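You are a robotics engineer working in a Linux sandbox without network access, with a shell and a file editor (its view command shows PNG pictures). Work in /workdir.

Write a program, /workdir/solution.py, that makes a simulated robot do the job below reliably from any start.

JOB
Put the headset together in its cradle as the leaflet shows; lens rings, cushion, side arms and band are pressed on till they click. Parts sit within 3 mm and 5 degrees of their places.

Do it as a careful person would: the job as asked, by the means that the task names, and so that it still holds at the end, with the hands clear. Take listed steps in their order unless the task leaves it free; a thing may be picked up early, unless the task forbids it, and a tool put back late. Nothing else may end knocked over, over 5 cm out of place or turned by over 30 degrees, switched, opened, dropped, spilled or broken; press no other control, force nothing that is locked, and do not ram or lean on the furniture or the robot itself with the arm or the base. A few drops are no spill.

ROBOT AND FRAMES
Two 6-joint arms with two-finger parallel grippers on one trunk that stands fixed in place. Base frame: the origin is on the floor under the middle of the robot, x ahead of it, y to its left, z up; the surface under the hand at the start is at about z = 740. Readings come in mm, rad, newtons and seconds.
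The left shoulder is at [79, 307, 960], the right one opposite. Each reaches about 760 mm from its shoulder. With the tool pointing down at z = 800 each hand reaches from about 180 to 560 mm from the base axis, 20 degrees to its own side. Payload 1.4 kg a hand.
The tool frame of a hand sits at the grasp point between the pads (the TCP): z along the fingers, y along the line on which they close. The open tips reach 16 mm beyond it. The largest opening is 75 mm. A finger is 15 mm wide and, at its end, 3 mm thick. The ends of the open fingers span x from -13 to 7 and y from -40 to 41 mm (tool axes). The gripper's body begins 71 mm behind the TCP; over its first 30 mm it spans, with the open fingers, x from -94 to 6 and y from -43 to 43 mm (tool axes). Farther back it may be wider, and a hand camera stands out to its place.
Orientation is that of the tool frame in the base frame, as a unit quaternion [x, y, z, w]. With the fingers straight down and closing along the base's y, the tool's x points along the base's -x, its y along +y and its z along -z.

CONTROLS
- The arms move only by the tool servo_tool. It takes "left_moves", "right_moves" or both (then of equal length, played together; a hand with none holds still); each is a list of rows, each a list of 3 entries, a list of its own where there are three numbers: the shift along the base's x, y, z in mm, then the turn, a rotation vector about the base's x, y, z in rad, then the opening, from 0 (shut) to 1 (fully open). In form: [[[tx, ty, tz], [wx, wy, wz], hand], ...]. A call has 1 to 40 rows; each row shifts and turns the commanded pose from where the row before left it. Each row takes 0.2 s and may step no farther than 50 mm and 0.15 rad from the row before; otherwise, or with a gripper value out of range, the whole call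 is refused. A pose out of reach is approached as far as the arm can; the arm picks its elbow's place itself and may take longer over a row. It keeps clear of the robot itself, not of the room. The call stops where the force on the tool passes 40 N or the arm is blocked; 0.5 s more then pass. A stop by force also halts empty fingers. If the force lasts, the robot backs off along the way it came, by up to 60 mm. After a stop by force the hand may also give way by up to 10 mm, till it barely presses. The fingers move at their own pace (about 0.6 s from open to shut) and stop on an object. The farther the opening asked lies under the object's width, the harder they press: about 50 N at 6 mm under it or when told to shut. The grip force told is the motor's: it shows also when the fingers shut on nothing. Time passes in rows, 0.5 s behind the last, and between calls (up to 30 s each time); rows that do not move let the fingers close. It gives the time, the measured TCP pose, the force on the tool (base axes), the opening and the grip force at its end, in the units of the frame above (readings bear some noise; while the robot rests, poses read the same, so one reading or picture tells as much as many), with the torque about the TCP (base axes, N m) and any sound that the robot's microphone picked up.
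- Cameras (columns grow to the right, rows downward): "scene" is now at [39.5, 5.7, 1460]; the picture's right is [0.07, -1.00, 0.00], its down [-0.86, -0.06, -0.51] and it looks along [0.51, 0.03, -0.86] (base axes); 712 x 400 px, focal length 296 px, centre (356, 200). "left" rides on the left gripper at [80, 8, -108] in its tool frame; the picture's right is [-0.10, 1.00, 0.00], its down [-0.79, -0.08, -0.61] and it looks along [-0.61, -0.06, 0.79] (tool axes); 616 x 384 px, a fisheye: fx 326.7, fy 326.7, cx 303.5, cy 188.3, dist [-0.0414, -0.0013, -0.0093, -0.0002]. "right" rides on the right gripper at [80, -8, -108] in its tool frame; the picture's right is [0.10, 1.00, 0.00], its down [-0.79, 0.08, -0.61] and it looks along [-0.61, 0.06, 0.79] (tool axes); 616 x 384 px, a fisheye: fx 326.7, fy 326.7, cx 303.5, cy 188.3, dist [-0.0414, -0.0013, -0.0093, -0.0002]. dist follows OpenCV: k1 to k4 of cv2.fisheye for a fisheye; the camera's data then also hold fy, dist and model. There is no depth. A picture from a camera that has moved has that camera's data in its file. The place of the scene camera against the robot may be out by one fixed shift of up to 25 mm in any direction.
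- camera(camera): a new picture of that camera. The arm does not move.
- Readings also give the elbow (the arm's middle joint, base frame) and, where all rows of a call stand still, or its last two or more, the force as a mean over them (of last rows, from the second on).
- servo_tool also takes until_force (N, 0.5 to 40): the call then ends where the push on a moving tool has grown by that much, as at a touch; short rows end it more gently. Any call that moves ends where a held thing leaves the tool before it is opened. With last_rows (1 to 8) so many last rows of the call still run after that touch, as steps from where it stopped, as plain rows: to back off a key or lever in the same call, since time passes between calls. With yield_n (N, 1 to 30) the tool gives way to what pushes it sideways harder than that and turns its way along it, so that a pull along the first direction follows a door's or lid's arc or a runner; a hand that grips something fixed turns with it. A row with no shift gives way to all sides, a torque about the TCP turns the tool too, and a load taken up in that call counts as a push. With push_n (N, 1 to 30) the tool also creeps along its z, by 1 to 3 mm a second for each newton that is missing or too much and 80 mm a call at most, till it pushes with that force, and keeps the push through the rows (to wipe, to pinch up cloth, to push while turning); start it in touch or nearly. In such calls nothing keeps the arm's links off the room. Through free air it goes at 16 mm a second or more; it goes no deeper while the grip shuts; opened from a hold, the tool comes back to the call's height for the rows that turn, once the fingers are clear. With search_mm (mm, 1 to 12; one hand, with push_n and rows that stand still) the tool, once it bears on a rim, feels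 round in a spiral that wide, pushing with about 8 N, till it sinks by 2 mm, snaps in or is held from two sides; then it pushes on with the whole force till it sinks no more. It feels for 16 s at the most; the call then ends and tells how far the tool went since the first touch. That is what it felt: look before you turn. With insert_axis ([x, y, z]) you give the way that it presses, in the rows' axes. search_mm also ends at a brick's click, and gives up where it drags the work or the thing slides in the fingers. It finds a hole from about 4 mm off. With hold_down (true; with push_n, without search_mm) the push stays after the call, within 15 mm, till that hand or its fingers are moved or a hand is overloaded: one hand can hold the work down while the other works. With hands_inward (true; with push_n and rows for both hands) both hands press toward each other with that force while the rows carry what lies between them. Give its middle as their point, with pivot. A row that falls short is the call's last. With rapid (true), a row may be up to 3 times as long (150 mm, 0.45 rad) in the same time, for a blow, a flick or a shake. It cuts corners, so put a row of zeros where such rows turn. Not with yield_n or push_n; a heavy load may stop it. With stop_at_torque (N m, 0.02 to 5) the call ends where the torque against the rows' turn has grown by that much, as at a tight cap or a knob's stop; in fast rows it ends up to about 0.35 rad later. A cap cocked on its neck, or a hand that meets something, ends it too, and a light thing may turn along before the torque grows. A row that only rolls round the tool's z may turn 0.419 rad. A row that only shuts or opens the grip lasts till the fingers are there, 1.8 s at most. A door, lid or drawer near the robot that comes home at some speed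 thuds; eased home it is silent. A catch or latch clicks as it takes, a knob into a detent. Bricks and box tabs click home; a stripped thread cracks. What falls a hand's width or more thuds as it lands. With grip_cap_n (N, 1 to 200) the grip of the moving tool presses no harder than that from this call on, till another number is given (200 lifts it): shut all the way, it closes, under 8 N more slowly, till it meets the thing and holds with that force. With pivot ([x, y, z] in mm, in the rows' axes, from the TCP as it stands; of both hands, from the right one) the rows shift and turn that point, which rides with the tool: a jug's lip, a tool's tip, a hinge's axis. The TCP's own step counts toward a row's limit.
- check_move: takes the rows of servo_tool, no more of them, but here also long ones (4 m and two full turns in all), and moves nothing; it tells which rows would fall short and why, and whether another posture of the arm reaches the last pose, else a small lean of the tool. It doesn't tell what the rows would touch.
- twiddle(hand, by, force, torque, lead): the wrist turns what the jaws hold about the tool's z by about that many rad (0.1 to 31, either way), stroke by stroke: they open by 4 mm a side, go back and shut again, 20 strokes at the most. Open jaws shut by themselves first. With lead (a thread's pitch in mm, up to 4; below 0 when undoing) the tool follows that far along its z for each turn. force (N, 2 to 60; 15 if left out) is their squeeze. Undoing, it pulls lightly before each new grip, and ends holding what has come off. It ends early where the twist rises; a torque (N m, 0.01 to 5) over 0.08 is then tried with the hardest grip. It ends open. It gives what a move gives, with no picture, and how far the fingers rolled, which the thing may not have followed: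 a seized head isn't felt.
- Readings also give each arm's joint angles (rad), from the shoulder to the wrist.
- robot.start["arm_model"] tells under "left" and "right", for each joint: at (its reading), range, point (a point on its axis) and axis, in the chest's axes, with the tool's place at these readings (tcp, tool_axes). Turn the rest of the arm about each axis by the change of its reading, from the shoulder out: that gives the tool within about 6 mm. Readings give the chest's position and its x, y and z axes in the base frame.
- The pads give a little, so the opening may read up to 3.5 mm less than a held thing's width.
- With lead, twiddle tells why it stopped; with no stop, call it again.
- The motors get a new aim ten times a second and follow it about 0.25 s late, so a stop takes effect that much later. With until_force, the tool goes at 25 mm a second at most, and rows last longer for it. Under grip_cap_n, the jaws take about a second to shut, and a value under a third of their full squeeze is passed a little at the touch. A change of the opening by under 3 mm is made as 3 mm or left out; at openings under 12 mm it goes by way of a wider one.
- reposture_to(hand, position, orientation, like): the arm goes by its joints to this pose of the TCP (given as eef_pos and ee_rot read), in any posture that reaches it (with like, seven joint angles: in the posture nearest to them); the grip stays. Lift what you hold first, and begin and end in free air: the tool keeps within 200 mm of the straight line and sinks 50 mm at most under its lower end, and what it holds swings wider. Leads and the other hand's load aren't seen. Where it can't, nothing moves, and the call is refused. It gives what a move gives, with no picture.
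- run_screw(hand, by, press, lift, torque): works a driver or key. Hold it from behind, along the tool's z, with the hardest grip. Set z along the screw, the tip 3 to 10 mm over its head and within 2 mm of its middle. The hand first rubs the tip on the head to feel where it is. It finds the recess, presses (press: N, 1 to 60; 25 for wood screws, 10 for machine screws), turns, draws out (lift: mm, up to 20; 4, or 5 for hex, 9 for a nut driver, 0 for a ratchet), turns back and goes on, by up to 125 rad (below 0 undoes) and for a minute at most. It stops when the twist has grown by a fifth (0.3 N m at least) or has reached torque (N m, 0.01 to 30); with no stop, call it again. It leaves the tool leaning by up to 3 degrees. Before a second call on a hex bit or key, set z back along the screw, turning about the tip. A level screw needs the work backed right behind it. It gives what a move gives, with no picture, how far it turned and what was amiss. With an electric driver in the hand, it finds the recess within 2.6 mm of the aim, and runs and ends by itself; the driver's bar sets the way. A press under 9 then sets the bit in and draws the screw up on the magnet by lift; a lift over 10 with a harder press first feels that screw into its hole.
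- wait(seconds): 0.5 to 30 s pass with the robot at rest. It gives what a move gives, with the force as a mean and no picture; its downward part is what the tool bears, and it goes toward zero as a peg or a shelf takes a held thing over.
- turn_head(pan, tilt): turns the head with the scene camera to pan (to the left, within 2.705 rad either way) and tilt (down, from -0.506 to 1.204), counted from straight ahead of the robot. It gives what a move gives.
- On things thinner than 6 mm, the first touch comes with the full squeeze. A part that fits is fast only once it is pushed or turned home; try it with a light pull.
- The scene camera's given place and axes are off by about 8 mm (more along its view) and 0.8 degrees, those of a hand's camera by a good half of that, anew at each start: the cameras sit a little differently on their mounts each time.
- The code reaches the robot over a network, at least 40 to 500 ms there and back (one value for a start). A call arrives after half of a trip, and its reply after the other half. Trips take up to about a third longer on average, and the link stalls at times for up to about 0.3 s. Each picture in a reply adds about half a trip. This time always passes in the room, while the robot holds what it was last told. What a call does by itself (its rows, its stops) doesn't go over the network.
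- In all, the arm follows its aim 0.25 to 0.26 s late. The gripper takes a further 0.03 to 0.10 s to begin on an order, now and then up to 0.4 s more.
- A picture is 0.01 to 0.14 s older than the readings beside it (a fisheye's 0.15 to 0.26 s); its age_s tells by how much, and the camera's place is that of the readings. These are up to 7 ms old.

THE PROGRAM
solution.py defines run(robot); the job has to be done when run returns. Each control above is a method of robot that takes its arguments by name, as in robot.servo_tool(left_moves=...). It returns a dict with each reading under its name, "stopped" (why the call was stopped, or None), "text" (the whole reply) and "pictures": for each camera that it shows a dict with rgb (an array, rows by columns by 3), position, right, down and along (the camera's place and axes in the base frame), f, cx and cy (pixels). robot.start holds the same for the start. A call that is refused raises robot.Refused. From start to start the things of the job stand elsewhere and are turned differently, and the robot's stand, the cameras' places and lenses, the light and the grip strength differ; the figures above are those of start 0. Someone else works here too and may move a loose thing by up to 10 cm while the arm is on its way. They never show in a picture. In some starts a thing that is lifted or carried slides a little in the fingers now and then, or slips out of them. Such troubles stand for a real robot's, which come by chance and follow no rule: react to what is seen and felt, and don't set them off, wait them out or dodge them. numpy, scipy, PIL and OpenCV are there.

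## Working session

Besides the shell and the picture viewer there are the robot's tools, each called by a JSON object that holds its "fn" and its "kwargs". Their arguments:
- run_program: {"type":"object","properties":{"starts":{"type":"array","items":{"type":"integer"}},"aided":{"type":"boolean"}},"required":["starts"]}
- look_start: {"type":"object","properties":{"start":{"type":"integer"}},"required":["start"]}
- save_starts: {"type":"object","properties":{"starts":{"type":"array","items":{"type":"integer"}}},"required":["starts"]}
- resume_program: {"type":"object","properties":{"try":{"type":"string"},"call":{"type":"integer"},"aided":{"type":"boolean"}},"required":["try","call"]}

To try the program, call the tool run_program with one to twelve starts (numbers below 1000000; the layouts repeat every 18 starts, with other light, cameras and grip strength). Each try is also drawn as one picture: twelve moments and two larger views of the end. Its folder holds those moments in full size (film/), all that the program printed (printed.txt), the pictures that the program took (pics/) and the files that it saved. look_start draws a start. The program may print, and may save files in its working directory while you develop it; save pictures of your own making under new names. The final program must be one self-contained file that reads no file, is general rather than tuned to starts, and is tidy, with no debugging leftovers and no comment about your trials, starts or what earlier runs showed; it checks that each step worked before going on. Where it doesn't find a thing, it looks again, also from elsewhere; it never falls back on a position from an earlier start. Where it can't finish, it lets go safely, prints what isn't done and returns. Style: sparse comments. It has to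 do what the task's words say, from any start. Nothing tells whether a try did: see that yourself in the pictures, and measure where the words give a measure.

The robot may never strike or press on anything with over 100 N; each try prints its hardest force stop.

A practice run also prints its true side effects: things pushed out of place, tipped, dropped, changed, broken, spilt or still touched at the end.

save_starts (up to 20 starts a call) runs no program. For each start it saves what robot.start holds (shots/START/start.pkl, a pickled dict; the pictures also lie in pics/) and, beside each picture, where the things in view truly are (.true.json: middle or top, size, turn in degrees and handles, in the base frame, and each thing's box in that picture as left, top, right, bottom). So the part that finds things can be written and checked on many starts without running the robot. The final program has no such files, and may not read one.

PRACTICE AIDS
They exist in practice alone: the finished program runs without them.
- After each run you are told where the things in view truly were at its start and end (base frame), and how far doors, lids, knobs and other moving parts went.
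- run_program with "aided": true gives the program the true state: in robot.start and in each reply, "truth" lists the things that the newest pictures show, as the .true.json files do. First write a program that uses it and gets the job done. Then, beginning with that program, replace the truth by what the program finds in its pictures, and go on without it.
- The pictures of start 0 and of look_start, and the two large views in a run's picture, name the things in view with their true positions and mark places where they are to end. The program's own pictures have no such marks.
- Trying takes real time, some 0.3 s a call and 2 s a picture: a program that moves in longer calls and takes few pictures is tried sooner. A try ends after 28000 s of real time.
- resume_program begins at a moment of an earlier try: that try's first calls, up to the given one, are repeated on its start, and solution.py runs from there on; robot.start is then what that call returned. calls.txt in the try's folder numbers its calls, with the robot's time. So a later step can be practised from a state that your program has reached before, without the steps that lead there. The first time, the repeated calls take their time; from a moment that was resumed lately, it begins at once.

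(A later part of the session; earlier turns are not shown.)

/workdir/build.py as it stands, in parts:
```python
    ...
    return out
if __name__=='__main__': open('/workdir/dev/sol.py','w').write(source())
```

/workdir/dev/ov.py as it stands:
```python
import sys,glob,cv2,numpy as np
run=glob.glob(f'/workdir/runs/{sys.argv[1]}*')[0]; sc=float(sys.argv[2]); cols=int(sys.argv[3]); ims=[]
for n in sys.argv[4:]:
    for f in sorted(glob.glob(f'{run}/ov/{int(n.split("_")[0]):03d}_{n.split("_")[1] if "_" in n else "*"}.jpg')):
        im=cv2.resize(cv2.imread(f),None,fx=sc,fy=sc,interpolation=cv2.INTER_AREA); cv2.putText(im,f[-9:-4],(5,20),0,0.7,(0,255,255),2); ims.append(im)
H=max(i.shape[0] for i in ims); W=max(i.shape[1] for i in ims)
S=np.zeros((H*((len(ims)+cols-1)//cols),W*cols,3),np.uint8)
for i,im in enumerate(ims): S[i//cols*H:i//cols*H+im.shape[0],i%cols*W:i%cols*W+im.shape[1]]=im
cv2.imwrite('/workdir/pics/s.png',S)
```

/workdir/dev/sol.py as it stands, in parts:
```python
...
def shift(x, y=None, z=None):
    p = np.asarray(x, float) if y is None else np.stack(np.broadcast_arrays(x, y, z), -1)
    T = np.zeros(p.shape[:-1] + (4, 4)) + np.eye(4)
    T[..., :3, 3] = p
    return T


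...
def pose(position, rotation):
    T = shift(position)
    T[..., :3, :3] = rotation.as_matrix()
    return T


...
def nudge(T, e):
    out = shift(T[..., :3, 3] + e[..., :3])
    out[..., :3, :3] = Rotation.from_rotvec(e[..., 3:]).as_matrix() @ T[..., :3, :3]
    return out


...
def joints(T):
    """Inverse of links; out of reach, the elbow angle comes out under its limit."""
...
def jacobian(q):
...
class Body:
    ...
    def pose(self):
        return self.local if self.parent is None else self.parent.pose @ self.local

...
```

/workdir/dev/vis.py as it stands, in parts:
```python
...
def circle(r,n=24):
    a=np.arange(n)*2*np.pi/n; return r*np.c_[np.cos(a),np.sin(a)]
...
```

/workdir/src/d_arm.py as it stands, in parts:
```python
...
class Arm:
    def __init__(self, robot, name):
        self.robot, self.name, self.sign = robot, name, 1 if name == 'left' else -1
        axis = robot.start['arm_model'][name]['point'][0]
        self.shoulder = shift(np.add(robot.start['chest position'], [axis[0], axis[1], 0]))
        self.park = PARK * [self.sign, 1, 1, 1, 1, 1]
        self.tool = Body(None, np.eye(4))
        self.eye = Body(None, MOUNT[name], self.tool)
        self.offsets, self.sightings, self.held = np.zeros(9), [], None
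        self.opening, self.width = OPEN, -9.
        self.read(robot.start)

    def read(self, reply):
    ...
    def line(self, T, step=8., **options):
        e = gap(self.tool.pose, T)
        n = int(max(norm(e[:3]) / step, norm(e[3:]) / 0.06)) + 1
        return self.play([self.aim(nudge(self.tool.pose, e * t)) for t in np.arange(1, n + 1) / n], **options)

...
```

```bash
cd /workdir/runs/010_start2 && cut -c1-420 notes.txt | grep -v "   find" | head -150; ls ov
```

```text
[6] mount left [ 1.3  8.6 -7.6  0.4 -0.1 -0.3] (0.9642857142857143, 196)
[8]   study {'visor': (0.89, 1141), 'spacer': (0.98, 210), 'cushio': (0.94, 579), 'slotte': (0.93, 77), 'side a': (0.97, 106), 'lens r': (0.85, 33)} [ 0.   0.1  0.  -0.   0.  -0. ]
[10]   study {'visor': (0.89, 1072), 'spacer': (0.99, 509), 'cushio': (0.93, 452), 'lens r': (0.77, 73)} [-0.   0.4 -1.9  0.5  0.4 -0.3]
[12]   study {'visor': (0.85, 1086), 'spacer': (0.98, 466), 'slotte': (0.96, 82), 'side a': (0.98, 103)} [-0.5 -1.7  1.  -0.   0.2 -0.2]
[12] offsets [ 0.1  0.3  0.7  3.2 -0.3 -1. ] [ 5.5 13.5  0.7]
[15] mount right [-4.8  3.3  2.1 -0.2  0.2  0.1] (0.9844568023389084, 199)
[17]   study {'visor': (0.93, 1176), 'spacer': (1.0, 505), 'band': (0.71, 36), 'slotte': (0.79, 86), 'side a': (0.98, 44), 'band r': (1.0, 36), 'lens r': (0.91, 35)} [ 0.1  0.   0.  -0.   0.  -0. ]
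[19]   study {'visor': (0.92, 1068), 'spacer': (0.99, 346)} [-1.1  2.3 -0.7 -0.3 -0.   0.2]
[21]   study {'visor': (0.9, 1048), 'spacer': (1.0, 498), 'cushio': (0.94, 431), 'lens r': (0.86, 74)} [-0.7  1.  -1.3  0.   0.4 -0.3]
[21] offsets [ 0.1  0.2  0.1  1.5 -0.2 -2.3] [-3.6  9.4  0.5]
[22] == checkpoint next 69s real, 8s cpu
[22] lens ring left 3.97 9
[24]   study {'visor': (0.86, 766), 'spacer': (0.99, 500), 'slotte': (0.91, 23), 'side a': (1.0, 22), 'lens r': (0.96, 120)} [ 1.   0.3 -0.9  0.2 -0.1  0.1]
[27]   study {'visor': (0.8, 742), 'spacer': (0.84, 67), 'slotte': (0.87, 74), 'side a': (0.88, 25), 'lens r': (0.91, 126)} [-0.7 -0.4  0.1  0.2  0.  -0.1]
[29]   at grasp [-0.1  0.7 -0.4  0.  -0.2 -0.2] [-0.8, 0.1, 2.2]
[30]   width 45.20 46.80 59.30 [-0.6  0.7 -0.7 -0.1  0.1 -0.4]
[31]   lifted 45.20 None
[32]   study {'visor': (0.78, 756), 'spacer': (0.9, 42), 'slotte': (1.0, 29), 'lens r': (0.7, 114)} [-0.1 -0.1 -0.7  0.1  0.1 -0. ]
[32]   in hand [-0.2  0.  -0.1  1.5 -1.5 -0.1]
[32] == checkpoint held 92s real, 9s cpu
[32]   goal cost 3.16
[34]   watching True [ 0.6  0.2  2.1 -0.   0.1  0.1]
[36]   read miss [-0.2 -0.6 -3.6 -0.2 -0.6 -3.6]
[38]   study {'visor': (0.85, 1501), 'spacer': (0.98, 263), 'cushio': (0.89, 458), 'slotte': (0.82, 172), 'side a': (0.99, 113), 'band r': (1.0, 42), 'lens r': (0.78, 27)} [-1.1 -1.1  0.6  0.1 -0.1  0.1] [-0.4 -0.3  0.2 -0.3  0.1 -0.3]
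[38]   seen miss [-0.8 -1.5 -3.1 -2.1 -1.2 -1.8] [ 1.9 -0.1  1.9]
[40]   read miss [0.  0.1 0.5 0.1 0.1 0.4]
[42]   study {'visor': (0.81, 1518), 'spacer': (0.94, 267), 'cushio': (0.89, 456), 'slotte': (0.87, 171), 'side a': (1.0, 115), 'band r': (1.0, 38), 'lens r': (0.82, 33)} [ 0.3  0.6  0.1 -0.  -0.1 -0. ] [-0.2  0.1 -0.3 -0.   0.1  0. ]
[42]   seen miss [0.3 1.  0.7 0.4 0.9 0.8] [ 0.2  0.2 -0.2]
[46]   read miss [ 0.3  0.2 -0.6  0.2  0.2 -0.7]
[48]   study {'visor': (0.81, 1502), 'spacer': (0.94, 270), 'cushio': (0.95, 417), 'slotte': (0.88, 171), 'side a': (1.0, 116), 'band r': (1.0, 36), 'lens r': (0.97, 32)} [-0.1  0.5 -0.9  0.1  0.1  0. ] [-0.3  0.1 -0.4 -0.   0.1  0. ]
[48]   seen miss [ 0.2  0.6 -1.6  0.   0.6 -1.7] [-0.1  0.4  0.3]
[49]   push 6 [ 2.3 -1.   8.2 -0.5 -0.3  0.4] [1.5, -0.9, 4.0] clock: 108.6
left_eef_pos: [510.2, 43.7, 828.0]
left_ee_rot: [0.495, 0.842, -0.091, 0.194]
left_contact_force: [1.5, -0.9, 4.0]
left_mean force: [1.83, -0.94, 3.43]
left_wrist_torque: [0.13, 0.08, -0.02]
left_width: 45.2
left_finger_force: 60.1
left_joint angles: [0.499, 0.852, 0.0, 1.234, 0.667, 1.381, -0.527]
left_elbow: [252.0, 195.0, 1133.9]
right_eef_pos: [415.7, -40.6, 888.2]
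right_ee_rot: [-0.326, 0.858, 0.158, 0.365]
right_contact_force: [-0.6, -1.0, 0.0]
right_mean force: [0.11, -0.13, 0.82]
right_wrist_torque: [-0.02, 0.03, 0.02]
right_width: 75.1
right_finger_force: 0.1
right_joint angles: [0.588, 0.236, 0.0, 2.124, -0.028, 1.438, -0.08]
right_elbow: [127.8, -255.1, 1217.1]
left joints allow a turn about the tool's z of: [1.571, -2.618]
chest position: [-0.2, 0.1, 959.9]
chest axes: [[1.0, 0.0, 0.0001], [0.0, 1.0, 0.0], [-0.0001, 0.0, 1.0]]
head pan, tilt: [0.0, 1.0]
[50]   push 25 [ 1.5 -1.7  3.1 -1.  -0.4  0.8] [-3.0, 2.2, 17.4] clock: 111.2
left_eef_pos: [509.4, 43.1, 822.9]
left_ee_rot: [0.491, 0.843, -0.094, 0.197]
left_contact_force: [-3.0, 2.2, 17.4]
left_mean force: [0.53, 0.53, 14.64]
left_wrist_torque: [0.22, 0.46, -0.09]
left_width: 45.2
left_finger_force: 60.4
left_joint angles: [0.497, 0.85, 0.0, 1.26, 0.635, 1.375, -0.517]
left_elbow: [252.0, 195.9, 1133.9]
right_eef_pos: [415.6, -40.6, 888.1]
right_ee_rot: [-0.326, 0.858, 0.158, 0.365]
right_contact_force: [0.2, -0.8, 1.0]
right_mean force: [-0.06, -0.09, 0.82]
right_wrist_torque: [-0.04, 0.05, -0.04]
right_width: 75.1
right_finger_force: 0.1
right_joint angles: [0.588, 0.236, 0.0, 2.124, -0.028, 1.438, -0.08]
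right_elbow: [127.8, -255.1, 1217.1]
left joints allow a turn about the tool's z of: [1.571, -2.618]
chest position: [-0.4, 0.1, 959.9]
chest axes: [[1.0, 0.0, 0.0004], [0.0, 1.0, 0.0], [-0.0004, 0.0, 1.0]]
head pan, tilt: [0.0, 1.0]
[52]   study {'visor': (0.79, 1470), 'spacer': (0.93, 272), 'cushio': (0.98, 418), 'slotte': (0.87, 170), 'side a': (0.97, 117), 'band r': (1.0, 31), 'lens r': (0.75, 29)} [-0.5  1.2  4.4 -0.3 -0.3  0.3] [-1.   1.1 -0.8  0.  -0.1 -0. ]
[52]   pushed [ 1.  -0.3  7.5 -0.3 -0.5  1.2]
[53]   opened [ 3.7  0.   1.5 -1.1 -1.2  1.1]
[56]   study {'visor': (0.73, 1480), 'spacer': (0.98, 276), 'cushio': (0.98, 418), 'slotte': (0.85, 167), 'side a': (0.98, 122), 'band r': (1.0, 36), 'lens r': (0.91, 32)} [ 1.2  0.  -3.7  0.2  0.1  0. ] [-0.2  0.5 -0.3 -0.1  0.  -0.1]
[56]   final [-0.  -0.8  1.1  0.1 -0.1  0.9] (0.9490196845671456, 151)
[56] == checkpoint next 157s real, 11s cpu
[56] lens ring right 4.58 10
[59]   study {'band': (0.7, 79), 'slotte': (0.52, 44), 'side a': (0.7, 23), 'band r': (0.97, 78), 'lens r': (0.95, 120)} [ 0.4  0.2  1.  -0.  -0.5  0. ]
[62]   study {'visor': (0.91, 235), 'band': (0.74, 31), 'band r': (0.94, 67), 'lens r': (0.89, 124)} [ 0.  -1.9  1.8 -0.   0.1 -0.4]
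[69]   at grasp [-1.  -0.6 -1.1 -0.1  0.3 -0.2] [-0.1, 0.7, 4.1]
[70]   width 45.20 46.80 59.80 [ 0.2 -0.5 -0.9  0.1 -0.2 -0. ]
[71]   lifted 45.20 None
[72]   study {'visor': (0.89, 185), 'band': (0.61, 59), 'band r': (0.94, 65), 'lens r': (0.75, 114)} [-0.6  0.7 -0.5 -0.   0.1  0.1]
[72]   in hand [-0.   0.2 -1.3 -1.  -0.6 -1.5]
[72] == checkpoint held 192s real, 12s cpu
[72]   goal cost inf
[74]   watching True [-0.8  0.2  2.4 -0.4  0.3  1.4]
[79]   read miss [11.   9.5 51.5 10.1  8.9 59.8]
[81]   study {'visor': (0.83, 1394), 'spacer': (0.99, 299), 'cushio': (0.96, 468), 'slotte': (0.89, 170), 'side a': (0.94, 102), 'lens r': (0.64, 161)} [-2.7 -0.6 -1.6  0.2 -0.5  0. ] [-0.2  1.8 -2.3  0.5  0.  -0.2]
[81]   seen miss [ 9.1  9.3 46.2  8.3  9.1 54.5] [  9.1 -11.9   0.7]
[86]   read miss [12.4 10.1 53.5 11.4  9.4 62.2]
[88]   study {'visor': (0.82, 1405), 'spacer': (1.0, 295), 'cushio': (0.94, 466), 'slotte': (0.91, 171), 'side a': (0.96, 91), 'lens r': (0.62, 177)} [ 0.3  0.6  0.7  0.1 -0.1 -0. ] [-0.6  0.1 -0.8  0.   0.1 -0. ]
[88]   seen miss [12.6 10.6 54.3 11.7 10.3 63. ] [  9.1 -12.6   0.6]
[93]   read miss [12.6 11.5 53.2 11.7 10.9 61.7]
[95]   study {'visor': (0.82, 1409), 'spacer': (0.99, 294), 'cushio': (0.95, 465), 'slotte': (0.92, 171), 'side a': (0.99, 84), 'lens r': (0.66, 172)} [-0.4 -0.1 -0.1 -0.  -0.1 -0. ] [-0.4  0.  -0.6  0.   0.1 -0. ]
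[95]   seen miss [12.2 11.5 53.1 11.3 10.9 61.7] [  9.3 -12.5   0.2]
[96]   push 6 [ 11.5  10.9  46.6   9.2 -12.5   0.3] [1.4, 0.3, -0.6] clock: 215.8
left_eef_pos: [376.6, -12.8, 896.7]
left_ee_rot: [-0.308, 0.824, -0.33, 0.342]
left_contact_force: [-0.2, -0.3, 1.5]
left_mean force: [-0.03, 0.38, 0.97]
left_wrist_torque: [0.0, -0.01, -0.05]
left_width: 55.3
left_finger_force: 0.0
left_joint angles: [0.81, 0.18, 0.0, 2.389, -0.379, 1.901, 1.353]
left_elbow: [106.1, 251.0, 1220.2]
right_eef_pos: [515.7, 4.5, 864.9]
right_ee_rot: [0.622, 0.757, 0.002, 0.201]
right_contact_force: [1.4, 0.3, -0.6]
right_mean force: [5.09, 4.05, 0.67]
right_wrist_torque: [0.0, 0.02, 0.03]
right_width: 45.0
right_finger_force: 59.0
right_joint angles: [0.637, 1.07, 0.0, 0.67, 1.293, 1.96, 1.991]
right_elbow: [262.1, -149.9, 1087.0]
right joints allow a turn about the tool's z of: [0.0, -0.175]
chest position: [-0.1, 0.1, 959.9]
chest axes: [[1.0, 0.0, 0.0], [0.0, 1.0, 0.0], [0.0, 0.0, 1.0]]
head pan, tilt: [0.0, 1.0]
[97]   push 25 [ 12.8  10.5  15.5   9.6 -13.    0.2] [6.7, 5.1, 3.9] clock: 218.4
left_eef_pos: [376.6, -12.7, 896.6]
left_ee_rot: [-0.308, 0.824, -0.33, 0.342]
left_contact_force: [-0.6, 0.2, 1.3]
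left_mean force: [-0.28, 0.42, 1.2]
left_wrist_torque: [0.06, -0.02, -0.04]
left_width: 55.3
left_finger_force: 0.1
left_joint angles: [0.81, 0.18, 0.0, 2.389, -0.379, 1.901, 1.353]
left_elbow: [106.1, 251.0, 1220.2]
right_eef_pos: [516.5, 3.9, 833.7]
right_ee_rot: [0.623, 0.755, 0.008, 0.203]
right_contact_force: [6.7, 5.1, 3.9]
right_mean force: [5.11, 4.17, 2.49]
right_wrist_torque: [-0.1, 0.13, -0.06]
right_width: 45.0
right_finger_force: 59.0
right_joint angles: [0.635, 1.049, 0.0, 0.836, 1.134, 1.962, 1.991]
right_elbow: [259.9, -151.9, 1091.0]
right joints allow a turn about the tool's z of: [0.0, -0.524]
chest position: [-0.2, 0.1, 959.9]
chest axes: [[1.0, 0.0, 0.0001], [0.0, 1.0, 0.0], [-0.0001, 0.0, 1.0]]
head pan, tilt: [0.0, 1.0]
[99]   study {'visor': (0.78, 1281), 'spacer': (1.0, 293), 'cushio': (0.95, 464), 'slotte': (0.85, 134), 'side a': (1.0, 53), 'lens r': (0.68, 173)} [-0.3  0.5  0.8  0.2 -0.3  0.1] [-0.2 -0.1 -0.1  0.   0.1  0. ]
004_0.jpg
006_0.jpg
008_0.jpg
010_0.jpg
012_0.jpg
015_0.jpg
017_0.jpg
019_0.jpg
021_0.jpg
024_0.jpg
027_0.jpg
032_0.jpg
038_0.jpg
038_1.jpg
042_0.jpg
042_1.jpg
048_0.jpg
048_1.jpg
052_0.jpg
052_1.jpg
056_0.jpg
056_1.jpg
059_0.jpg
062_0.jpg
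072_0.jpg
081_0.jpg
081_1.jpg
088_0.jpg
088_1.jpg
095_0.jpg
095_1.jpg
099_0.jpg
099_1.jpg
103_0.jpg
103_1.jpg
106_0.jpg
109_0.jpg
117_0.jpg
124_0.jpg
124_1.jpg
131_0.jpg
131_1.jpg
138_0.jpg
138_1.jpg
142_0.jpg
142_1.jpg
146_0.jpg
146_1.jpg
149_0.jpg
152_0.jpg
158_0.jpg
164_0.jpg
164_1.jpg
171_0.jpg
171_1.jpg
178_0.jpg
178_1.jpg
182_0.jpg
182_1.jpg
186_0.jpg
186_1.jpg
189_0.jpg
192_0.jpg
202_0.jpg
208_0.jpg
208_1.jpg
213_0.jpg
213_1.jpg
220_0.jpg
220_1.jpg
224_0.jpg
224_1.jpg
228_0.jpg
228_1.jpg
```

View /workdir/runs/010_start2/film.png

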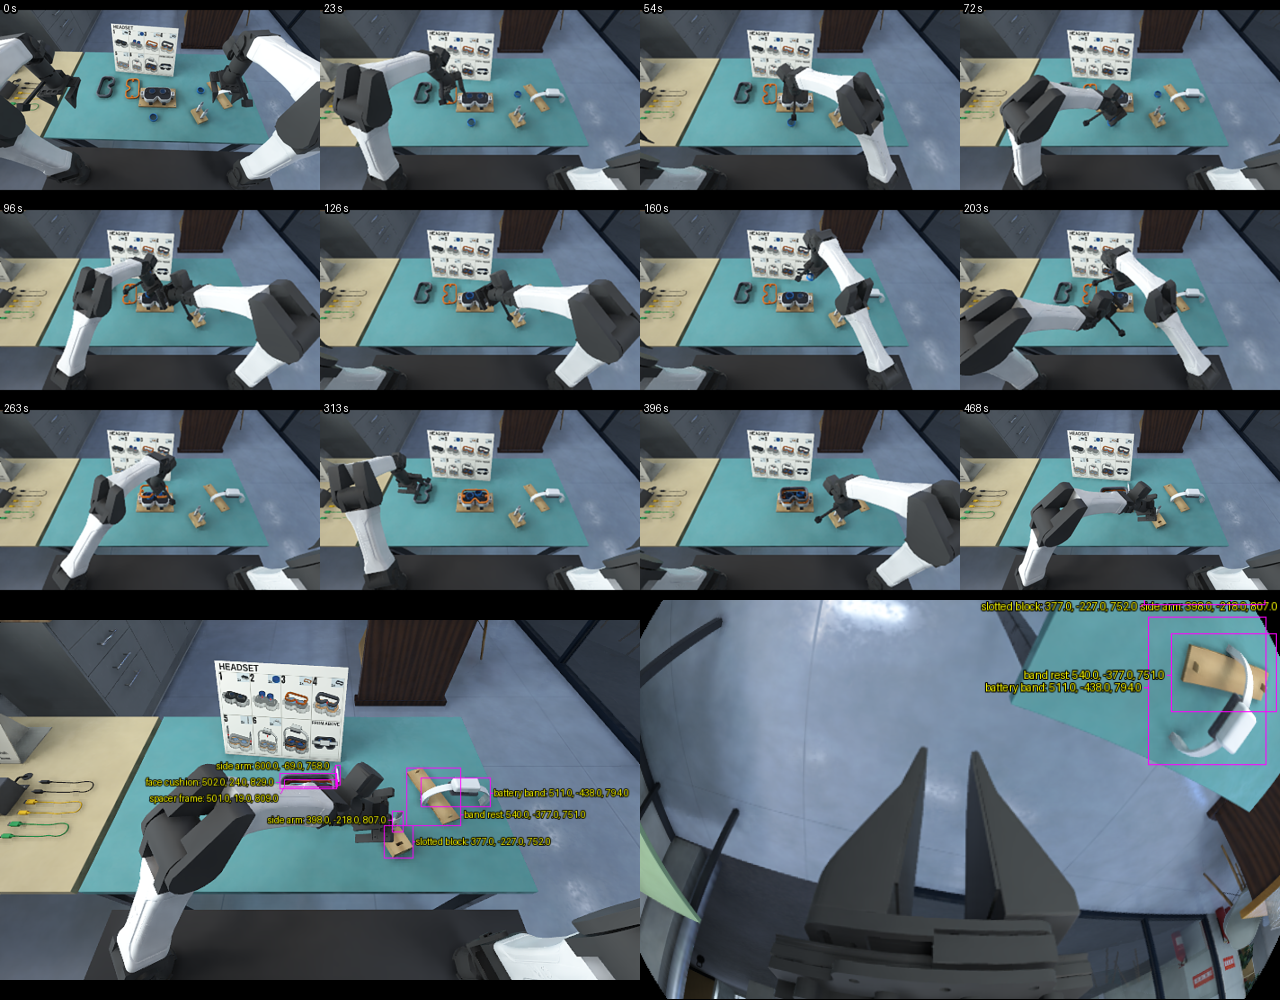

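```bash
cd /workdir/runs/010_start2 && grep -v "   find" notes.txt | grep -E "^\[" | cut -c1-260 | awk -F'[][]' '$2>=99' | sed -e "s/'//g" | grep -v "study" ; grep -n -i -E "sound|click|heard|stop" notes.txt | head; cat calls.txt | sed -n '47,54p'
```

```text
[99]   pushed [ 12.6  11.3  16.4  10.3 -13.6   0.2]
[100]   opened [ 13.1  12.8  13.3  10.6 -14.2   0.3]
[103]   final [ 0.  0. -0.  0.  0. -0.] (0.0, 0)
[103] == checkpoint next 286s real, 14s cpu
[103] spacer left 4.66 50
[114]   at grasp [ 0.3 -0.4 -0.3  0.  -0.4 -0. ] [1.2, 0.1, -0.2]
[115]   width 5.90 7.10 60.10 [ 0.1 -0.1 -0.8  0.  -0.3  0.1]
[116]   lifted 5.90 None
[117]   in hand [-0.4  0.   0.  -0.1 -0.1  0.2]
[117] == checkpoint held 316s real, 16s cpu
[117]   goal cost 3.05
[119]   watching True [0.2 0.7 1.3 0.9 0.8 1.8]
[122]   read miss [-0.3 -0.2  0.4 -0.5 -0.2  0.4]
[124]   seen miss [-1.5  3.4  0.2 -1.   3.4  0.3] [-0.  -0.6  0.2]
[129]   read miss [ 0.7 -1.   9.7  0.9 -1.  11.7]
[131]   seen miss [ 0.8 -1.2 10.8  1.1 -1.2 12.6] [-0.8 -1.4  0.2]
[136]   read miss [ 0.8 -1.4 10.7  1.1 -1.4 12.5]
[138]   seen miss [ 0.7 -1.5 10.7  1.  -1.5 12.5] [-0.8 -1.4  0.2]
[139]   push 6 [ 0.9 -1.6 36.5 -0.8 -1.4  0.2] [-0.9, 1.2, -0.1] clock: 293.1
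[140]   push 8 [ 0.9 -1.6 36.5 -0.8 -1.4  0.2] [-1.3, 1.7, -0.5] clock: 294.2
[142]   pushed [ 0.9 -1.7 36.5 -0.8 -1.4  0.2]
[143]   opened [ 1.  -2.2 38.1 -0.8 -1.3  0.2]
[146]   final [ 0.  0.  0.  0.  0. -0.] (0.0, 0)
[146] == checkpoint next 372s real, 17s cpu
[146] cushion left 3.97 8
[155]   at grasp [ 0.9 -0.6  0.3  0.3 -0.1 -0.1] [3.0, 0.1, -0.1]
[156]   width 10.40 9.00 59.90 [-0.6 -0.1 -1.2  0.5 -0.  -0.2]
[157]   lifted 10.40 None
[158]   in hand [ 0.6  2.2 -0.5 -1.1  0.2 -3.6]
[158] == checkpoint held 394s real, 18s cpu
[158]   goal cost inf
[160]   watching True [0.3 0.4 1.8 0.4 0.7 1.4]
[162]   read miss [ 1.8 -1.  -0.4  1.5 -1.  -0.7]
[164]   seen miss [ 2.5 -0.6 -1.6  1.7 -0.6 -2. ] [ 0.2 -0.3 -0.3]
[169]   read miss [ 4.1 -1.9  3.1  4.3 -1.9  4.4]
[171]   seen miss [ 4.9 -1.8  4.5  4.8 -1.8  5.4] [-0.4 -1.3 -0.1]
[176]   read miss [ 3.8 -2.8  2.2  3.8 -2.8  3.8]
[178]   seen miss [ 5.2 -2.1  3.5  5.3 -2.1  5.2] [-0.7 -1.4  0. ]
[179]   push 6 [ 4.7 -1.5 17.4 -0.7 -1.3  0.1] [0.5, -0.7, 8.7] clock: 364.2
[180]   push 25 [ 5.7 -3.2 14.1 -1.1 -1.7  0.1] [-5.1, 3.8, 19.3] clock: 366.9
[182]   pushed [ 5.4 -2.1 16.4 -1.1 -1.9  0.1]
[183]   opened [-1.2  3.6 -7.3  0.7  0.3  0.1]
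[186]   final [ 0.  0. -0.  0.  0. -0.] (0.0, 0)
[186] == checkpoint next 455s real, 21s cpu
[186] side arm right 2.68 22
[199]   at grasp [-1.6 -0.6 -1.4 -0.4  0.4  0. ] [-1.3, -1.6, -1.2]
[200]   width 8.10 8.80 60.40 [-1.1 -1.2 -1.1 -0.2  0.4 -0.1]
[201]   lifted 8.10 None
[202]   in hand [-0.8  0.5  4.7 -0.5  0.8 -0.6]
[202] == checkpoint held 488s real, 22s cpu
[202]   goal cost 1.15
[204]   watching True [-0.5  0.3  2.1 -0.1 -0.4 -0.8]
[206]   read miss [-0.2  1.6 -1.8 -0.2  1.6 -1.8]
[208]   seen miss [-2.7  2.4 -1.1 -2.7  2.4 -1.7] [-0.5 -2.   0.3]
[211]   read miss [ 0.4 -0.4  0.4  0.4 -0.4  0.4]
[213]   seen miss [ 0.4  0.9 -1.6  0.4  0.8 -1.5] [-0.3  0.3  0.2]
[218]   read miss [-0.8  1.1  0.4 -0.8  1.1  0.5]
[220]   seen miss [-1.7 -0.1  0.1 -1.7 -0.   0.2] [-0.1  0.6 -0.4]
[221]   push 6 [ 4.9  3.6 22.6  0.7 -1.  -0.3] [2.1, 0.7, 3.6] clock: 445.8
[222]   push 25 [11.5  4.9 20.2  1.1 -3.4  0.4] [-2.4, -1.2, 17.5] clock: 448.4
[224]   pushed [12.1  5.2 21.3  0.9 -3.6  1. ]
[225]   opened [11.3  4.6 24.3  0.7 -3.6  1.2]
[228]   final [ 0.  0.  0.  0.  0. -0.] (0.0, 0)
[228] == checkpoint next 558s real, 24s cpu
[228] side arm left 2.65 25
[231] Traceback (most recent call last):
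[231] end 568s real, 24s cpu
389:stops so far: 1, the hardest at 40 N
413:stops so far: 1, the hardest at 40 N
47 104.7 s camera
48 105.5 s camera
49 108.6 s servo_tool
50 111.2 s servo_tool
51 111.8 s camera
52 112.5 s camera
53 114.5 s servo_tool
54 116.9 s servo_tool
```

```bash
cd /workdir && cat > dev/calls.py <<'E'
import sys,glob,pickle,numpy as np
np.set_printoptions(precision=1,suppress=True,linewidth=220,legacy='1.25')
def load(prefix):
    run=glob.glob(f'/workdir/runs/{prefix}*')[0]; f=open(run+'/calls.pkl','rb'); out=[pickle.load(f)]
    while True:
        try: out.append(pickle.load(f))
        except EOFError: break
    return out
if __name__=='__main__':
    C=load(sys.argv[1]); base=set(C[0].keys())
    for i,c in enumerate(C[1:],1):
        name,kw,r=c
        lines=[l for l in r['text'].split('\n') if not l.startswith(('clock','left_','right_','chest','head pan','left joints','right joints'))]
        if name!='camera' and (lines or r['stopped']): print(i,name,{k:v for k,v in kw.items() if 'moves' not in k},r['stopped'],lines,[k for k in r if k not in base and 'mean' not in k and 'allow' not in k])
E
python3 dev/calls.py 010 | cut -c1-400
```

```text
5 servo_tool {} None ['left hand out of reach, approached as far as the arm can: row 11 (row 11: joint 4 at its end (1 is at the shoulder); short by 26.0 mm and 0.122 rad)'] ['left hand out of reach, approached as far as the arm can']
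14 servo_tool {} None ['right hand out of reach, approached as far as the arm can: row 10 (row 10: joint 4 at its end (1 is at the shoulder); short by 12.0 mm and 0.07 rad)'] ['right hand out of reach, approached as far as the arm can']
73 servo_tool {} None ["right hand out of reach, approached as far as the arm can: row 14 (row 14: the arm can't take that pose from this posture; short by 12.0 mm and 0.07 rad)"] ['right hand out of reach, approached as far as the arm can']
126 servo_tool {} None ['left hand out of reach, approached as far as the arm can: row 1 (row 1: the arm would meet the other arm; short by 5.0 mm and 0.017 rad)'] ['left hand out of reach, approached as far as the arm can']
127 servo_tool {} None ['left hand out of reach, approached as far as the arm can: row 1 (row 1: the arm would meet the other arm; short by 5.0 mm and 0.017 rad)'] ['left hand out of reach, approached as far as the arm can']
128 servo_tool {} None ['left hand out of reach, approached as far as the arm can: row 1 (row 1: the arm would meet the other arm; short by 6.0 mm and 0.017 rad)'] ['left hand out of reach, approached as far as the arm can']
129 servo_tool {} None ['left hand out of reach, approached as far as the arm can: row 1 (row 1: the arm would meet the other arm; short by 6.0 mm and 0.017 rad)'] ['left hand out of reach, approached as far as the arm can']
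132 servo_tool {} None ['left hand out of reach, approached as far as the arm can: row 1 (row 1: the arm would meet the other arm; short by 6.0 mm and 0.017 rad)'] ['left hand out of reach, approached as far as the arm can']
133 servo_tool {} None ['left hand out of reach, approached as far as the arm can: row 1 (row 1: the arm would meet the other arm; short by 6.0 mm and 0.017 rad)'] ['left hand out of reach, approached as far as the arm can']
134 servo_tool {} None ['left hand out of reach, approached as far as the arm can: row 1 (row 1: the arm would meet the other arm; short by 6.0 mm and 0.017 rad)'] ['left hand out of reach, approached as far as the arm can']
135 servo_tool {} None ['left hand out of reach, approached as far as the arm can: row 1 (row 1: the arm would meet the other arm; short by 6.0 mm and 0.017 rad)'] ['left hand out of reach, approached as far as the arm can']
136 servo_tool {} None ['left hand out of reach, approached as far as the arm can: row 1 (row 1: the arm would meet the other arm; short by 6.0 mm and 0.017 rad)'] ['left hand out of reach, approached as far as the arm can']
139 servo_tool {'push_n': 6, 'insert_axis': [0, 0, -1]} None ["left hand out of reach, approached as far as the arm can: row 1 (row 1: the arm would meet the robot's body; short by 0.0 mm and 0.0 rad)"] ['left hand out of reach, approached as far as the arm can']
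140 servo_tool {'push_n': 8, 'insert_axis': [0, 0, -1]} None ["left hand out of reach, approached as far as the arm can: row 1 (row 1: the arm would meet the robot's body; short by 0.0 mm and 0.0 rad)"] ['left hand out of reach, approached as far as the arm can']
183 servo_tool {} stopped in row 1 (left hand): the force on the tool passed its limit at 40 N (the readings are from after the stop); the commanded pose is now the measured one ['stops so far: 1, the hardest at 40 N', 'stopped in row 1 (left hand): the force on the tool passed its limit at 40 N (the readings are from after the stop); the commanded pose is now the measured one'] ['stops so far', '
184 servo_tool {} None ['stops so far: 1, the hardest at 40 N'] ['stops so far']
187 servo_tool {} None ['stops so far: 1, the hardest at 40 N'] ['stops so far']
188 servo_tool {} None ['stops so far: 1, the hardest at 40 N'] ['stops so far']
190 servo_tool {} None ['stops so far: 1, the hardest at 40 N'] ['stops so far']
191 servo_tool {} None ['stops so far: 1, the hardest at 40 N'] ['stops so far']
193 servo_tool {} None ['stops so far: 1, the hardest at 40 N'] ['stops so far']
194 servo_tool {} None ['stops so far: 1, the hardest at 40 N'] ['stops so far']
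195 servo_tool {} None ['stops so far: 1, the hardest at 40 N'] ['stops so far']
196 servo_tool {} None ['stops so far: 1, the hardest at 40 N'] ['stops so far']
197 servo_tool {} None ['stops so far: 1, the hardest at 40 N'] ['stops so far']
198 servo_tool {} None ['stops so far: 1, the hardest at 40 N'] ['stops so far']
199 servo_tool {} None ['stops so far: 1, the hardest at 40 N'] ['stops so far']
200 servo_tool {} None ['stops so far: 1, the hardest at 40 N'] ['stops so far']
201 servo_tool {} None ['stops so far: 1, the hardest at 40 N'] ['stops so far']
203 servo_tool {} None ['stops so far: 1, the hardest at 40 N'] ['stops so far']
204 servo_tool {} None ['stops so far: 1, the hardest at 40 N'] ['stops so far']
205 servo_tool {} None ['stops so far: 1, the hardest at 40 N'] ['stops so far']
206 servo_tool {} None ['stops so far: 1, the hardest at 40 N'] ['stops so far']
209 servo_tool {} None ['stops so far: 1, the hardest at 40 N'] ['stops so far']
210 servo_tool {} None ['stops so far: 1, the hardest at 40 N'] ['stops so far']
211 servo_tool {} None ['stops so far: 1, the hardest at 40 N'] ['stops so far']
214 servo_tool {} None ['stops so far: 1, the hardest at 40 N'] ['stops so far']
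215 servo_tool {} None ['stops so far: 1, the hardest at 40 N'] ['stops so far']
216 servo_tool {} None ['stops so far: 1, the hardest at 40 N'] ['stops so far']
217 servo_tool {} None ['stops so far: 1, the hardest at 40 N'] ['stops so far']
218 servo_tool {} None ['stops so far: 1, the hardest at 40 N'] ['stops so far']
221 servo_tool {'push_n': 6, 'insert_axis': [0, 0, -1]} None ['stops so far: 1, the hardest at 40 N'] ['stops so far']
222 servo_tool {'push_n': 25, 'insert_axis': [0, 0, -1]} None ['stops so far: 1, the hardest at 40 N'] ['stops so far']
225 servo_tool {} None ['stops so far: 1, the hardest at 40 N'] ['stops so far']
226 servo_tool {} None ['stops so far: 1, the hardest at 40 N'] ['stops so far']
229 servo_tool {} None ['stops so far: 1, the hardest at 40 N'] ['stops so far']
230 servo_tool {} None ['stops so far: 1, the hardest at 40 N'] ['stops so far']
```

```bash
cd /workdir && cat > dev/stiff.py <<'E'
import sys; sys.path.insert(0,'/workdir/dev')
from calls import *; from sol import *
C=load(sys.argv[1]); st=C[0]
import matplotlib; matplotlib.use('Agg'); import matplotlib.pyplot as plt
fig,ax=plt.subplots(4,6,figsize=(20,12))
for a,name in enumerate(('left','right')):
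    ax0=st['arm_model'][name]['point'][0]; sh=shift(np.add(st['chest position'],[ax0[0],ax0[1],0]))
    rd=lambda r: pose(r[name+'_eef_pos'],Rotation.from_quat(r[name+'_ee_rot']))
    cmd=rd(st); seg=0; rows=[]; qprev=joints(inv(sh)@cmd)
    for i,(n,kw,r) in enumerate(C[1:],1):
        if n!='servo_tool' or name+'_moves' not in kw: continue
        for row in kw[name+'_moves']: cmd=nudge(cmd,np.r_[row[0],row[1]])
        T=rd(r); q=joints(inv(sh)@T)
        if r['stopped'] or 'push_n' in kw or 'out of reach' in r['text']: seg+=1; cmd=T.copy(); qprev=q; continue
        J=jacobian(q); J[:3]/=1000
        tau=J.T@np.r_[r[name+'_contact_force'],r[name+'_wrist_torque']]
        rows.append((i,seg,joints(inv(sh)@cmd)-q,tau,q-qprev)); qprev=q
    S=np.array([r[1] for r in rows]); L=np.array([r[2] for r in rows])*1000; Tq=np.array([r[3] for r in rows]); D=np.array([r[4] for r in rows])*1000
    for s in np.unique(S): L[S==s]-=L[S==s].mean(0); 
    Tc=Tq.copy()
    for s in np.unique(S): Tc[S==s]-=Tc[S==s].mean(0)
    for j in range(6):
        ax[2*a,j].scatter(L[:,j],Tc[:,j],c=S,s=12); ax[2*a+1,j].scatter(np.arcsinh(D[:,j]/2),Tq[:,j],c=S,s=12); ax[2*a,j].grid(); ax[2*a+1,j].grid()
        k=np.polyfit(L[:,j],Tc[:,j],1)[0]; print(name,j,'K',round(k*1000,1),'corr',round(np.corrcoef(L[:,j],Tc[:,j])[0,1],2))
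plt.tight_layout(); plt.savefig('/workdir/pics/s.png',dpi=70)
E
python3 dev/stiff.py 010
```

```text
Traceback (most recent call last):
  File "/workdir/dev/stiff.py", line 4, in <module>
    import matplotlib; matplotlib.use('Agg'); import matplotlib.pyplot as plt
    ^^^^^^^^^^^^^^^^^
ModuleNotFoundError: No module named 'matplotlib'
```

```bash
cd /workdir && cat > dev/plot.py <<'E'
import numpy as np,cv2
COL=[(200,0,0),(0,140,0),(0,0,220),(0,150,200),(180,0,180),(160,160,0),(90,90,90)]
def panel(x,y,c=None,title='',w=300,h=240,line=False):
    im=np.full((h,w,3),255,np.uint8); x=np.asarray(x,float); y=np.asarray(y,float)
    if len(x)==0: return im
    x0,x1,y0,y1=x.min(),x.max()+1e-9,y.min(),y.max()+1e-9
    f=lambda a,b:(int(10+(a-x0)/(x1-x0)*(w-20)),int(h-10-(b-y0)/(y1-y0)*(h-45)))
    if x0<0<x1: cv2.line(im,f(0,y0),f(0,y1),(200,200,200))
    if y0<0<y1: cv2.line(im,f(x0,0),f(x1,0),(200,200,200))
    for i,(a,b) in enumerate(zip(x,y)):
        col=COL[int(c[i])%7 if c is not None else 0]
        cv2.circle(im,f(a,b),2,col,-1)
        if line and i and (c is None or c[i]==c[i-1]): cv2.line(im,f(x[i-1],y[i-1]),f(a,b),col,1)
    cv2.putText(im,title,(4,12),0,0.4,(0,0,0)); cv2.putText(im,f'x {x0:.3g}..{x1:.3g}  y {y0:.3g}..{y1:.3g}',(4,26),0,0.4,(0,0,0)); cv2.rectangle(im,(0,0),(w-1,h-1),(0,0,0))
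    return im
def save(rows): cv2.imwrite('/workdir/pics/s.png',np.vstack([np.hstack(r) for r in rows]))
E
python3 - <<'E'
s=open('/workdir/dev/stiff.py').read()
s=s.replace("import matplotlib; matplotlib.use('Agg'); import matplotlib.pyplot as plt\nfig,ax=plt.subplots(4,6,figsize=(20,12))","from plot import *\nR=[[],[],[],[]]")
s=s.replace("ax[2*a,j].scatter(L[:,j],Tc[:,j],c=S,s=12); ax[2*a+1,j].scatter(np.arcsinh(D[:,j]/2),Tq[:,j],c=S,s=12); ax[2*a,j].grid(); ax[2*a+1,j].grid()","R[2*a].append(panel(L[:,j],Tc[:,j],S,f'{name} {j} tau vs lag',260,220)); R[2*a+1].append(panel(np.arcsinh(D[:,j]/2),Tq[:,j],S,'tau vs asinh(dq/2)',260,220))")
s=s.replace("plt.tight_layout(); plt.savefig('/workdir/pics/s.png',dpi=70)","save(R)")
open('/workdir/dev/stiff.py','w').write(s)
E
python3 dev/stiff.py 010
```

```text
left 0 K -10.2 corr -0.19
left 1 K -17.6 corr -0.37
left 2 K -5.5 corr -0.21
left 3 K -6.7 corr -0.32
left 4 K 0.7 corr 0.07
left 5 K -2.1 corr -0.18
right 0 K -27.3 corr -0.35
right 1 K -7.2 corr -0.19
right 2 K 2.8 corr 0.09
right 3 K -8.3 corr -0.26
right 4 K 5.0 corr 0.33
right 5 K -4.2 corr -0.24
```

View /workdir/pics/s.png

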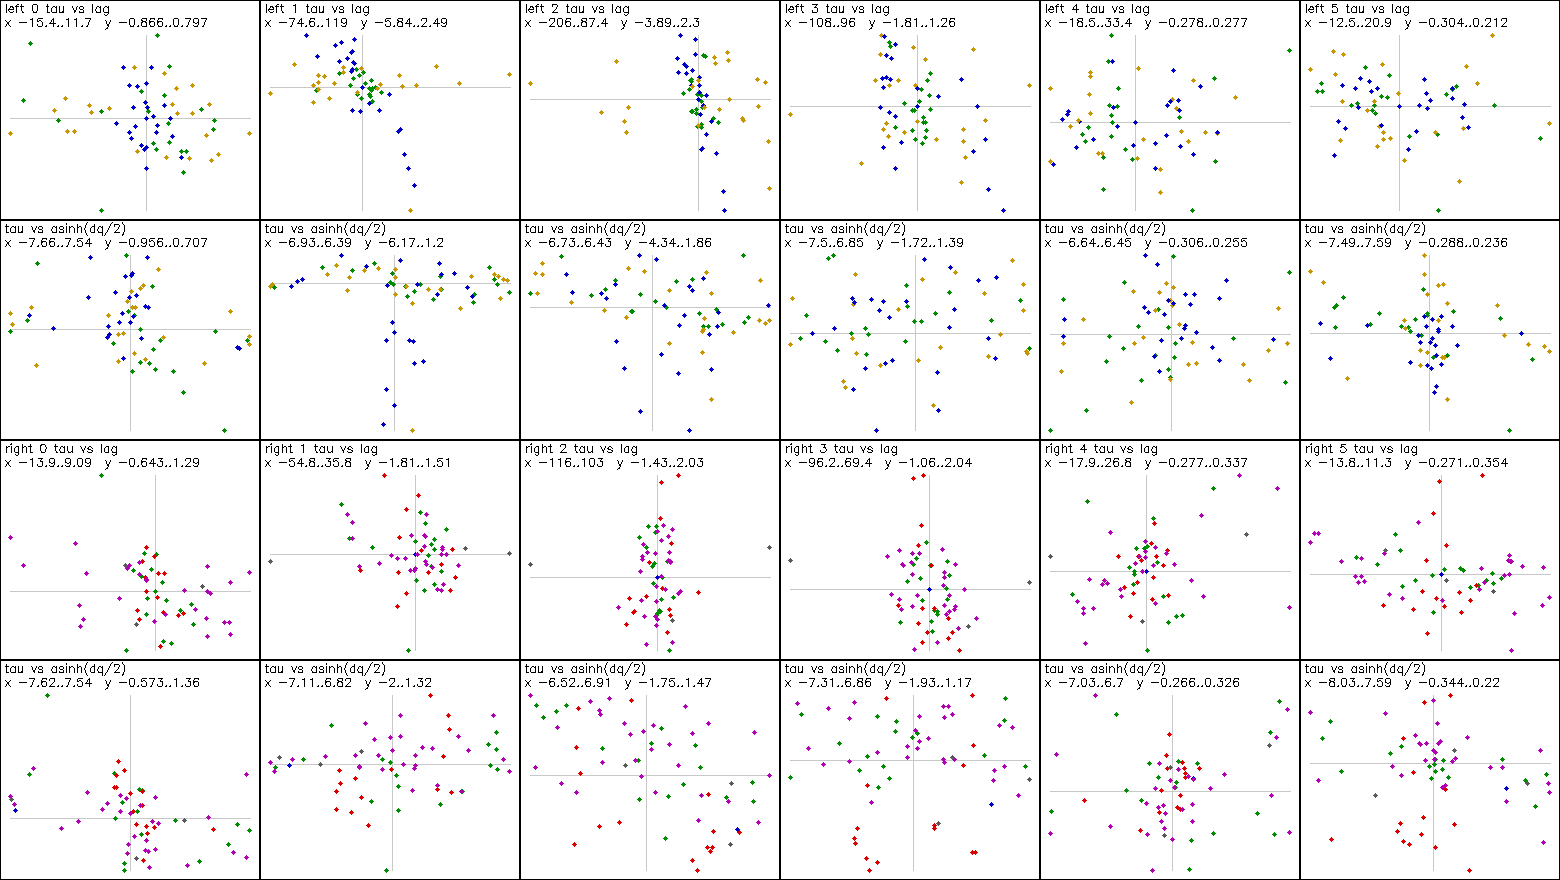

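```bash
cd /workdir && cat > dev/jt.py <<'E'
import sys; sys.path.insert(0,'/workdir/dev')
from calls import *; from sol import *
C=load(sys.argv[1]); st=C[0]; name=sys.argv[2]; a,b=int(sys.argv[3]),int(sys.argv[4]); off=int(sys.argv[5]) if len(sys.argv)>5 else 0
ax0=st['arm_model'][name]['point'][0]; sh=shift(np.add(st['chest position'],[ax0[0],ax0[1],0]))
rd=lambda r: pose(r[name+'_eef_pos'],Rotation.from_quat(r[name+'_ee_rot']))
prev=rd(st)
for i,(n,kw,r) in enumerate(C[1:],1+off):
    if n!='servo_tool' or name+'_moves' not in kw: continue
    cmd=prev
    for row in kw[name+'_moves']: cmd=nudge(cmd,np.r_[row[0],row[1]])
    T=rd(r); q0=joints(inv(sh)@prev)
    if a<=i<=b: print(i,len(kw[name+'_moves']),'dqc',((joints(inv(sh)@cmd)-q0)*1000).round().astype(int),'dq',((joints(inv(sh)@T)-q0)*1000).round().astype(int),'dx',gap(prev,T)[:3],'F',r[name+'_contact_force'],kw.get('push_n',''))
    prev=T
E
python3 dev/jt.py 010 right 203 226; python3 dev/jt.py 010 left 159 184;  python3 dev/ov.py 010 0.5 2 220 224
```

```text
203 26 dqc [ 142  350 -660 -186  267 1080] dq [ 136  344 -679 -153  275 1072] dx [139.4 156.4  54.4] F [-3.1, -1.5, -1.6] 
205 1 dqc [  7   6  19 -33  -8   8] dq [  6   3  13 -45  -1   9] dx [ 4.4  5.3 -2.1] F [-2.9, -1.7, 0.6] 
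206 1 dqc [ 1  3  6 12 -7 -2] dq [ 2  6  9  6 -4 -2] dx [-3.6 -1.6 -5.8] F [-3.6, -2.5, -0.3] 
209 2 dqc [-21  47 -34  12  29   4] dq [-15  47 -24   7  19   4] dx [  3.8  -3.1 -15.4] F [-4.1, -1.4, -0.6] 
210 1 dqc [ -5   0 -10   5  10   0] dq [ -6   0 -14  10   9   0] dx [ 2.2 -0.4  3.7] F [-3.3, -1.4, -0.7] 
211 1 dqc [ 1  0  4 -5  2  0] dq [ 1  4 -3  1 -2 -1] dx [ 0.3  0.5 -0.7] F [-3.3, -1.4, 0.1] 
214 1 dqc [ -2 -13  17 -11   1  -3] dq [-1  1  6 -8  2  0] dx [ 0.1  0.1 -2. ] F [-0.8, 0.0, 0.1] 
215 1 dqc [ -1 -14  11  -2  -1  -3] dq [ -1  -7  18 -12   1   1] dx [-1.5 -1.6 -1.8] F [2.7, 2.0, -0.4] 
216 1 dqc [ 0 -8 -8 10 -2 -4] dq [-1 -4  1 11  0 -8] dx [-1.8 -1.5  1.1] F [0.1, 0.3, -1.8] 
217 1 dqc [ 2 -3 -8 -2 -2  4] dq [  0  -2 -12   6   3   1] dx [1.7 1.3 4.4] F [0.7, -0.4, -1.1] 
218 1 dqc [ 2 -1  3 -7 -5  3] dq [ 3  1 -2 -1 -2  0] dx [0.1 1.3 0.3] F [0.0, -0.9, -1.9] 
221 8 dqc [0 0 0 0 0 0] dq [  0  -1  38 -68   0   2] dx [ 4.2  2.4 -6.5] F [2.1, 0.7, 3.6] 6
222 8 dqc [0 0 0 0 0 0] dq [  3 -18  55 -80 -10  16] dx [ 3.   0.7 -2.5] F [-2.4, -1.2, 17.5] 25
225 1 dqc [0 0 0 0 0 0] dq [ 1 -6 -3  9 -1  4] dx [-0.8 -0.4  3. ] F [0.4, -0.8, -0.5] 
226 10 dqc [  36 -136   18  128  -18  -31] dq [ 29 -64 110   4   0 -43] dx [-31.8  -0.9  -6.6] F [4.4, 2.3, -1.0] 
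159 22 dqc [-628 -209   35   12 -328 -945] dq [-611 -226   16   44 -352 -947] dx [ -79.  -304.1   97. ] F [-3.2, 2.4, 0.7] 
161 2 dqc [-17  17  18 -32  24   2] dq [-15  13   7 -38  13   0] dx [ 1.8 -7.1 -6.2] F [-1.4, 1.6, -0.3] 
162 1 dqc [-3  4 11  6 11  2] dq [-4 12  0  8 13  0] dx [-2.4  2.1 -6.2] F [-4.1, 2.7, -0.8] 
165 2 dqc [  0  10  33 -40  -3   7] dq [ -2   2  25 -40   1   0] dx [ 0.8 -1.3 -6.1] F [2.2, -1.3, 4.2] 
166 1 dqc [ 2  8  7  0 -5  7] dq [ 1  3  1 -6  0  6] dx [ 0.7 -0.4 -1.1] F [0.4, 0.5, 4.7] 
167 1 dqc [ 1  6  7  6 -4  1] dq [ 2  0  6 -8 -4  0] dx [ 0.5  0.3 -1.1] F [-3.5, 3.9, 4.5] 
168 1 dqc [-2  6  1 14  0  1] dq [-4 -1  4 -5  4  1] dx [-0.9 -1.1 -0.5] F [-3.6, 2.5, 5.2] 
169 1 dqc [ 2  7 -3 18 -4 -1] dq [ 3  0  1 -1 -1 -1] dx [ 0.6  1.1 -0.2] F [-4.2, 3.2, 3.8] 
172 1 dqc [ 0  8  0 15 -7  3] dq [ 2  3 -4  3 -3 -1] dx [ 0.6  0.3 -0.1] F [-0.4, 0.7, 6.3] 
173 1 dqc [-2  5  5 12 -4  5] dq [-1  5 -7  8 -2  4] dx [-0.7 -0.8 -0.6] F [-4.0, 2.0, 6.9] 
174 1 dqc [-1  0 12  4 -1  1] dq [ 0 -1  4 -4 -4 -1] dx [-0.5 -0.3 -0.5] F [-2.5, 1.9, 8.8] 
175 1 dqc [-1  1  8  8  3  2] dq [-2  0 -1  4  2  2] dx [-0.8 -0.4  0.2] F [0.9, 0.3, 9.4] 
176 1 dqc [1 1 9 4 1 0] dq [  1  -1   7 -10  -1   1] dx [ 0.5  0.2 -0.9] F [0.7, -0.7, 10.6] 
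179 8 dqc [0 0 0 0 0 0] dq [ 0 -2  2  1  0  2] dx [-0.6  0.5  0.1] F [0.5, -0.7, 8.7] 6
180 8 dqc [0 0 0 0 0 0] dq [ -1   2  14 -27  -1   1] dx [ 0.9 -1.6 -3.6] F [-5.1, 3.8, 19.3] 25
183 1 dqc [0 0 0 0 0 0] dq [ 0 46  5 -1  4 -3] dx [ -5.5   4.9 -23. ] F [0.9, 0.1, 0.6] 
184 9 dqc [  2 -69 -95 162   0  -2] dq [  2 -43 -87 161  -1   0] dx [-4.2  3.6 37. ] F [0.6, 0.7, -0.9] 
```

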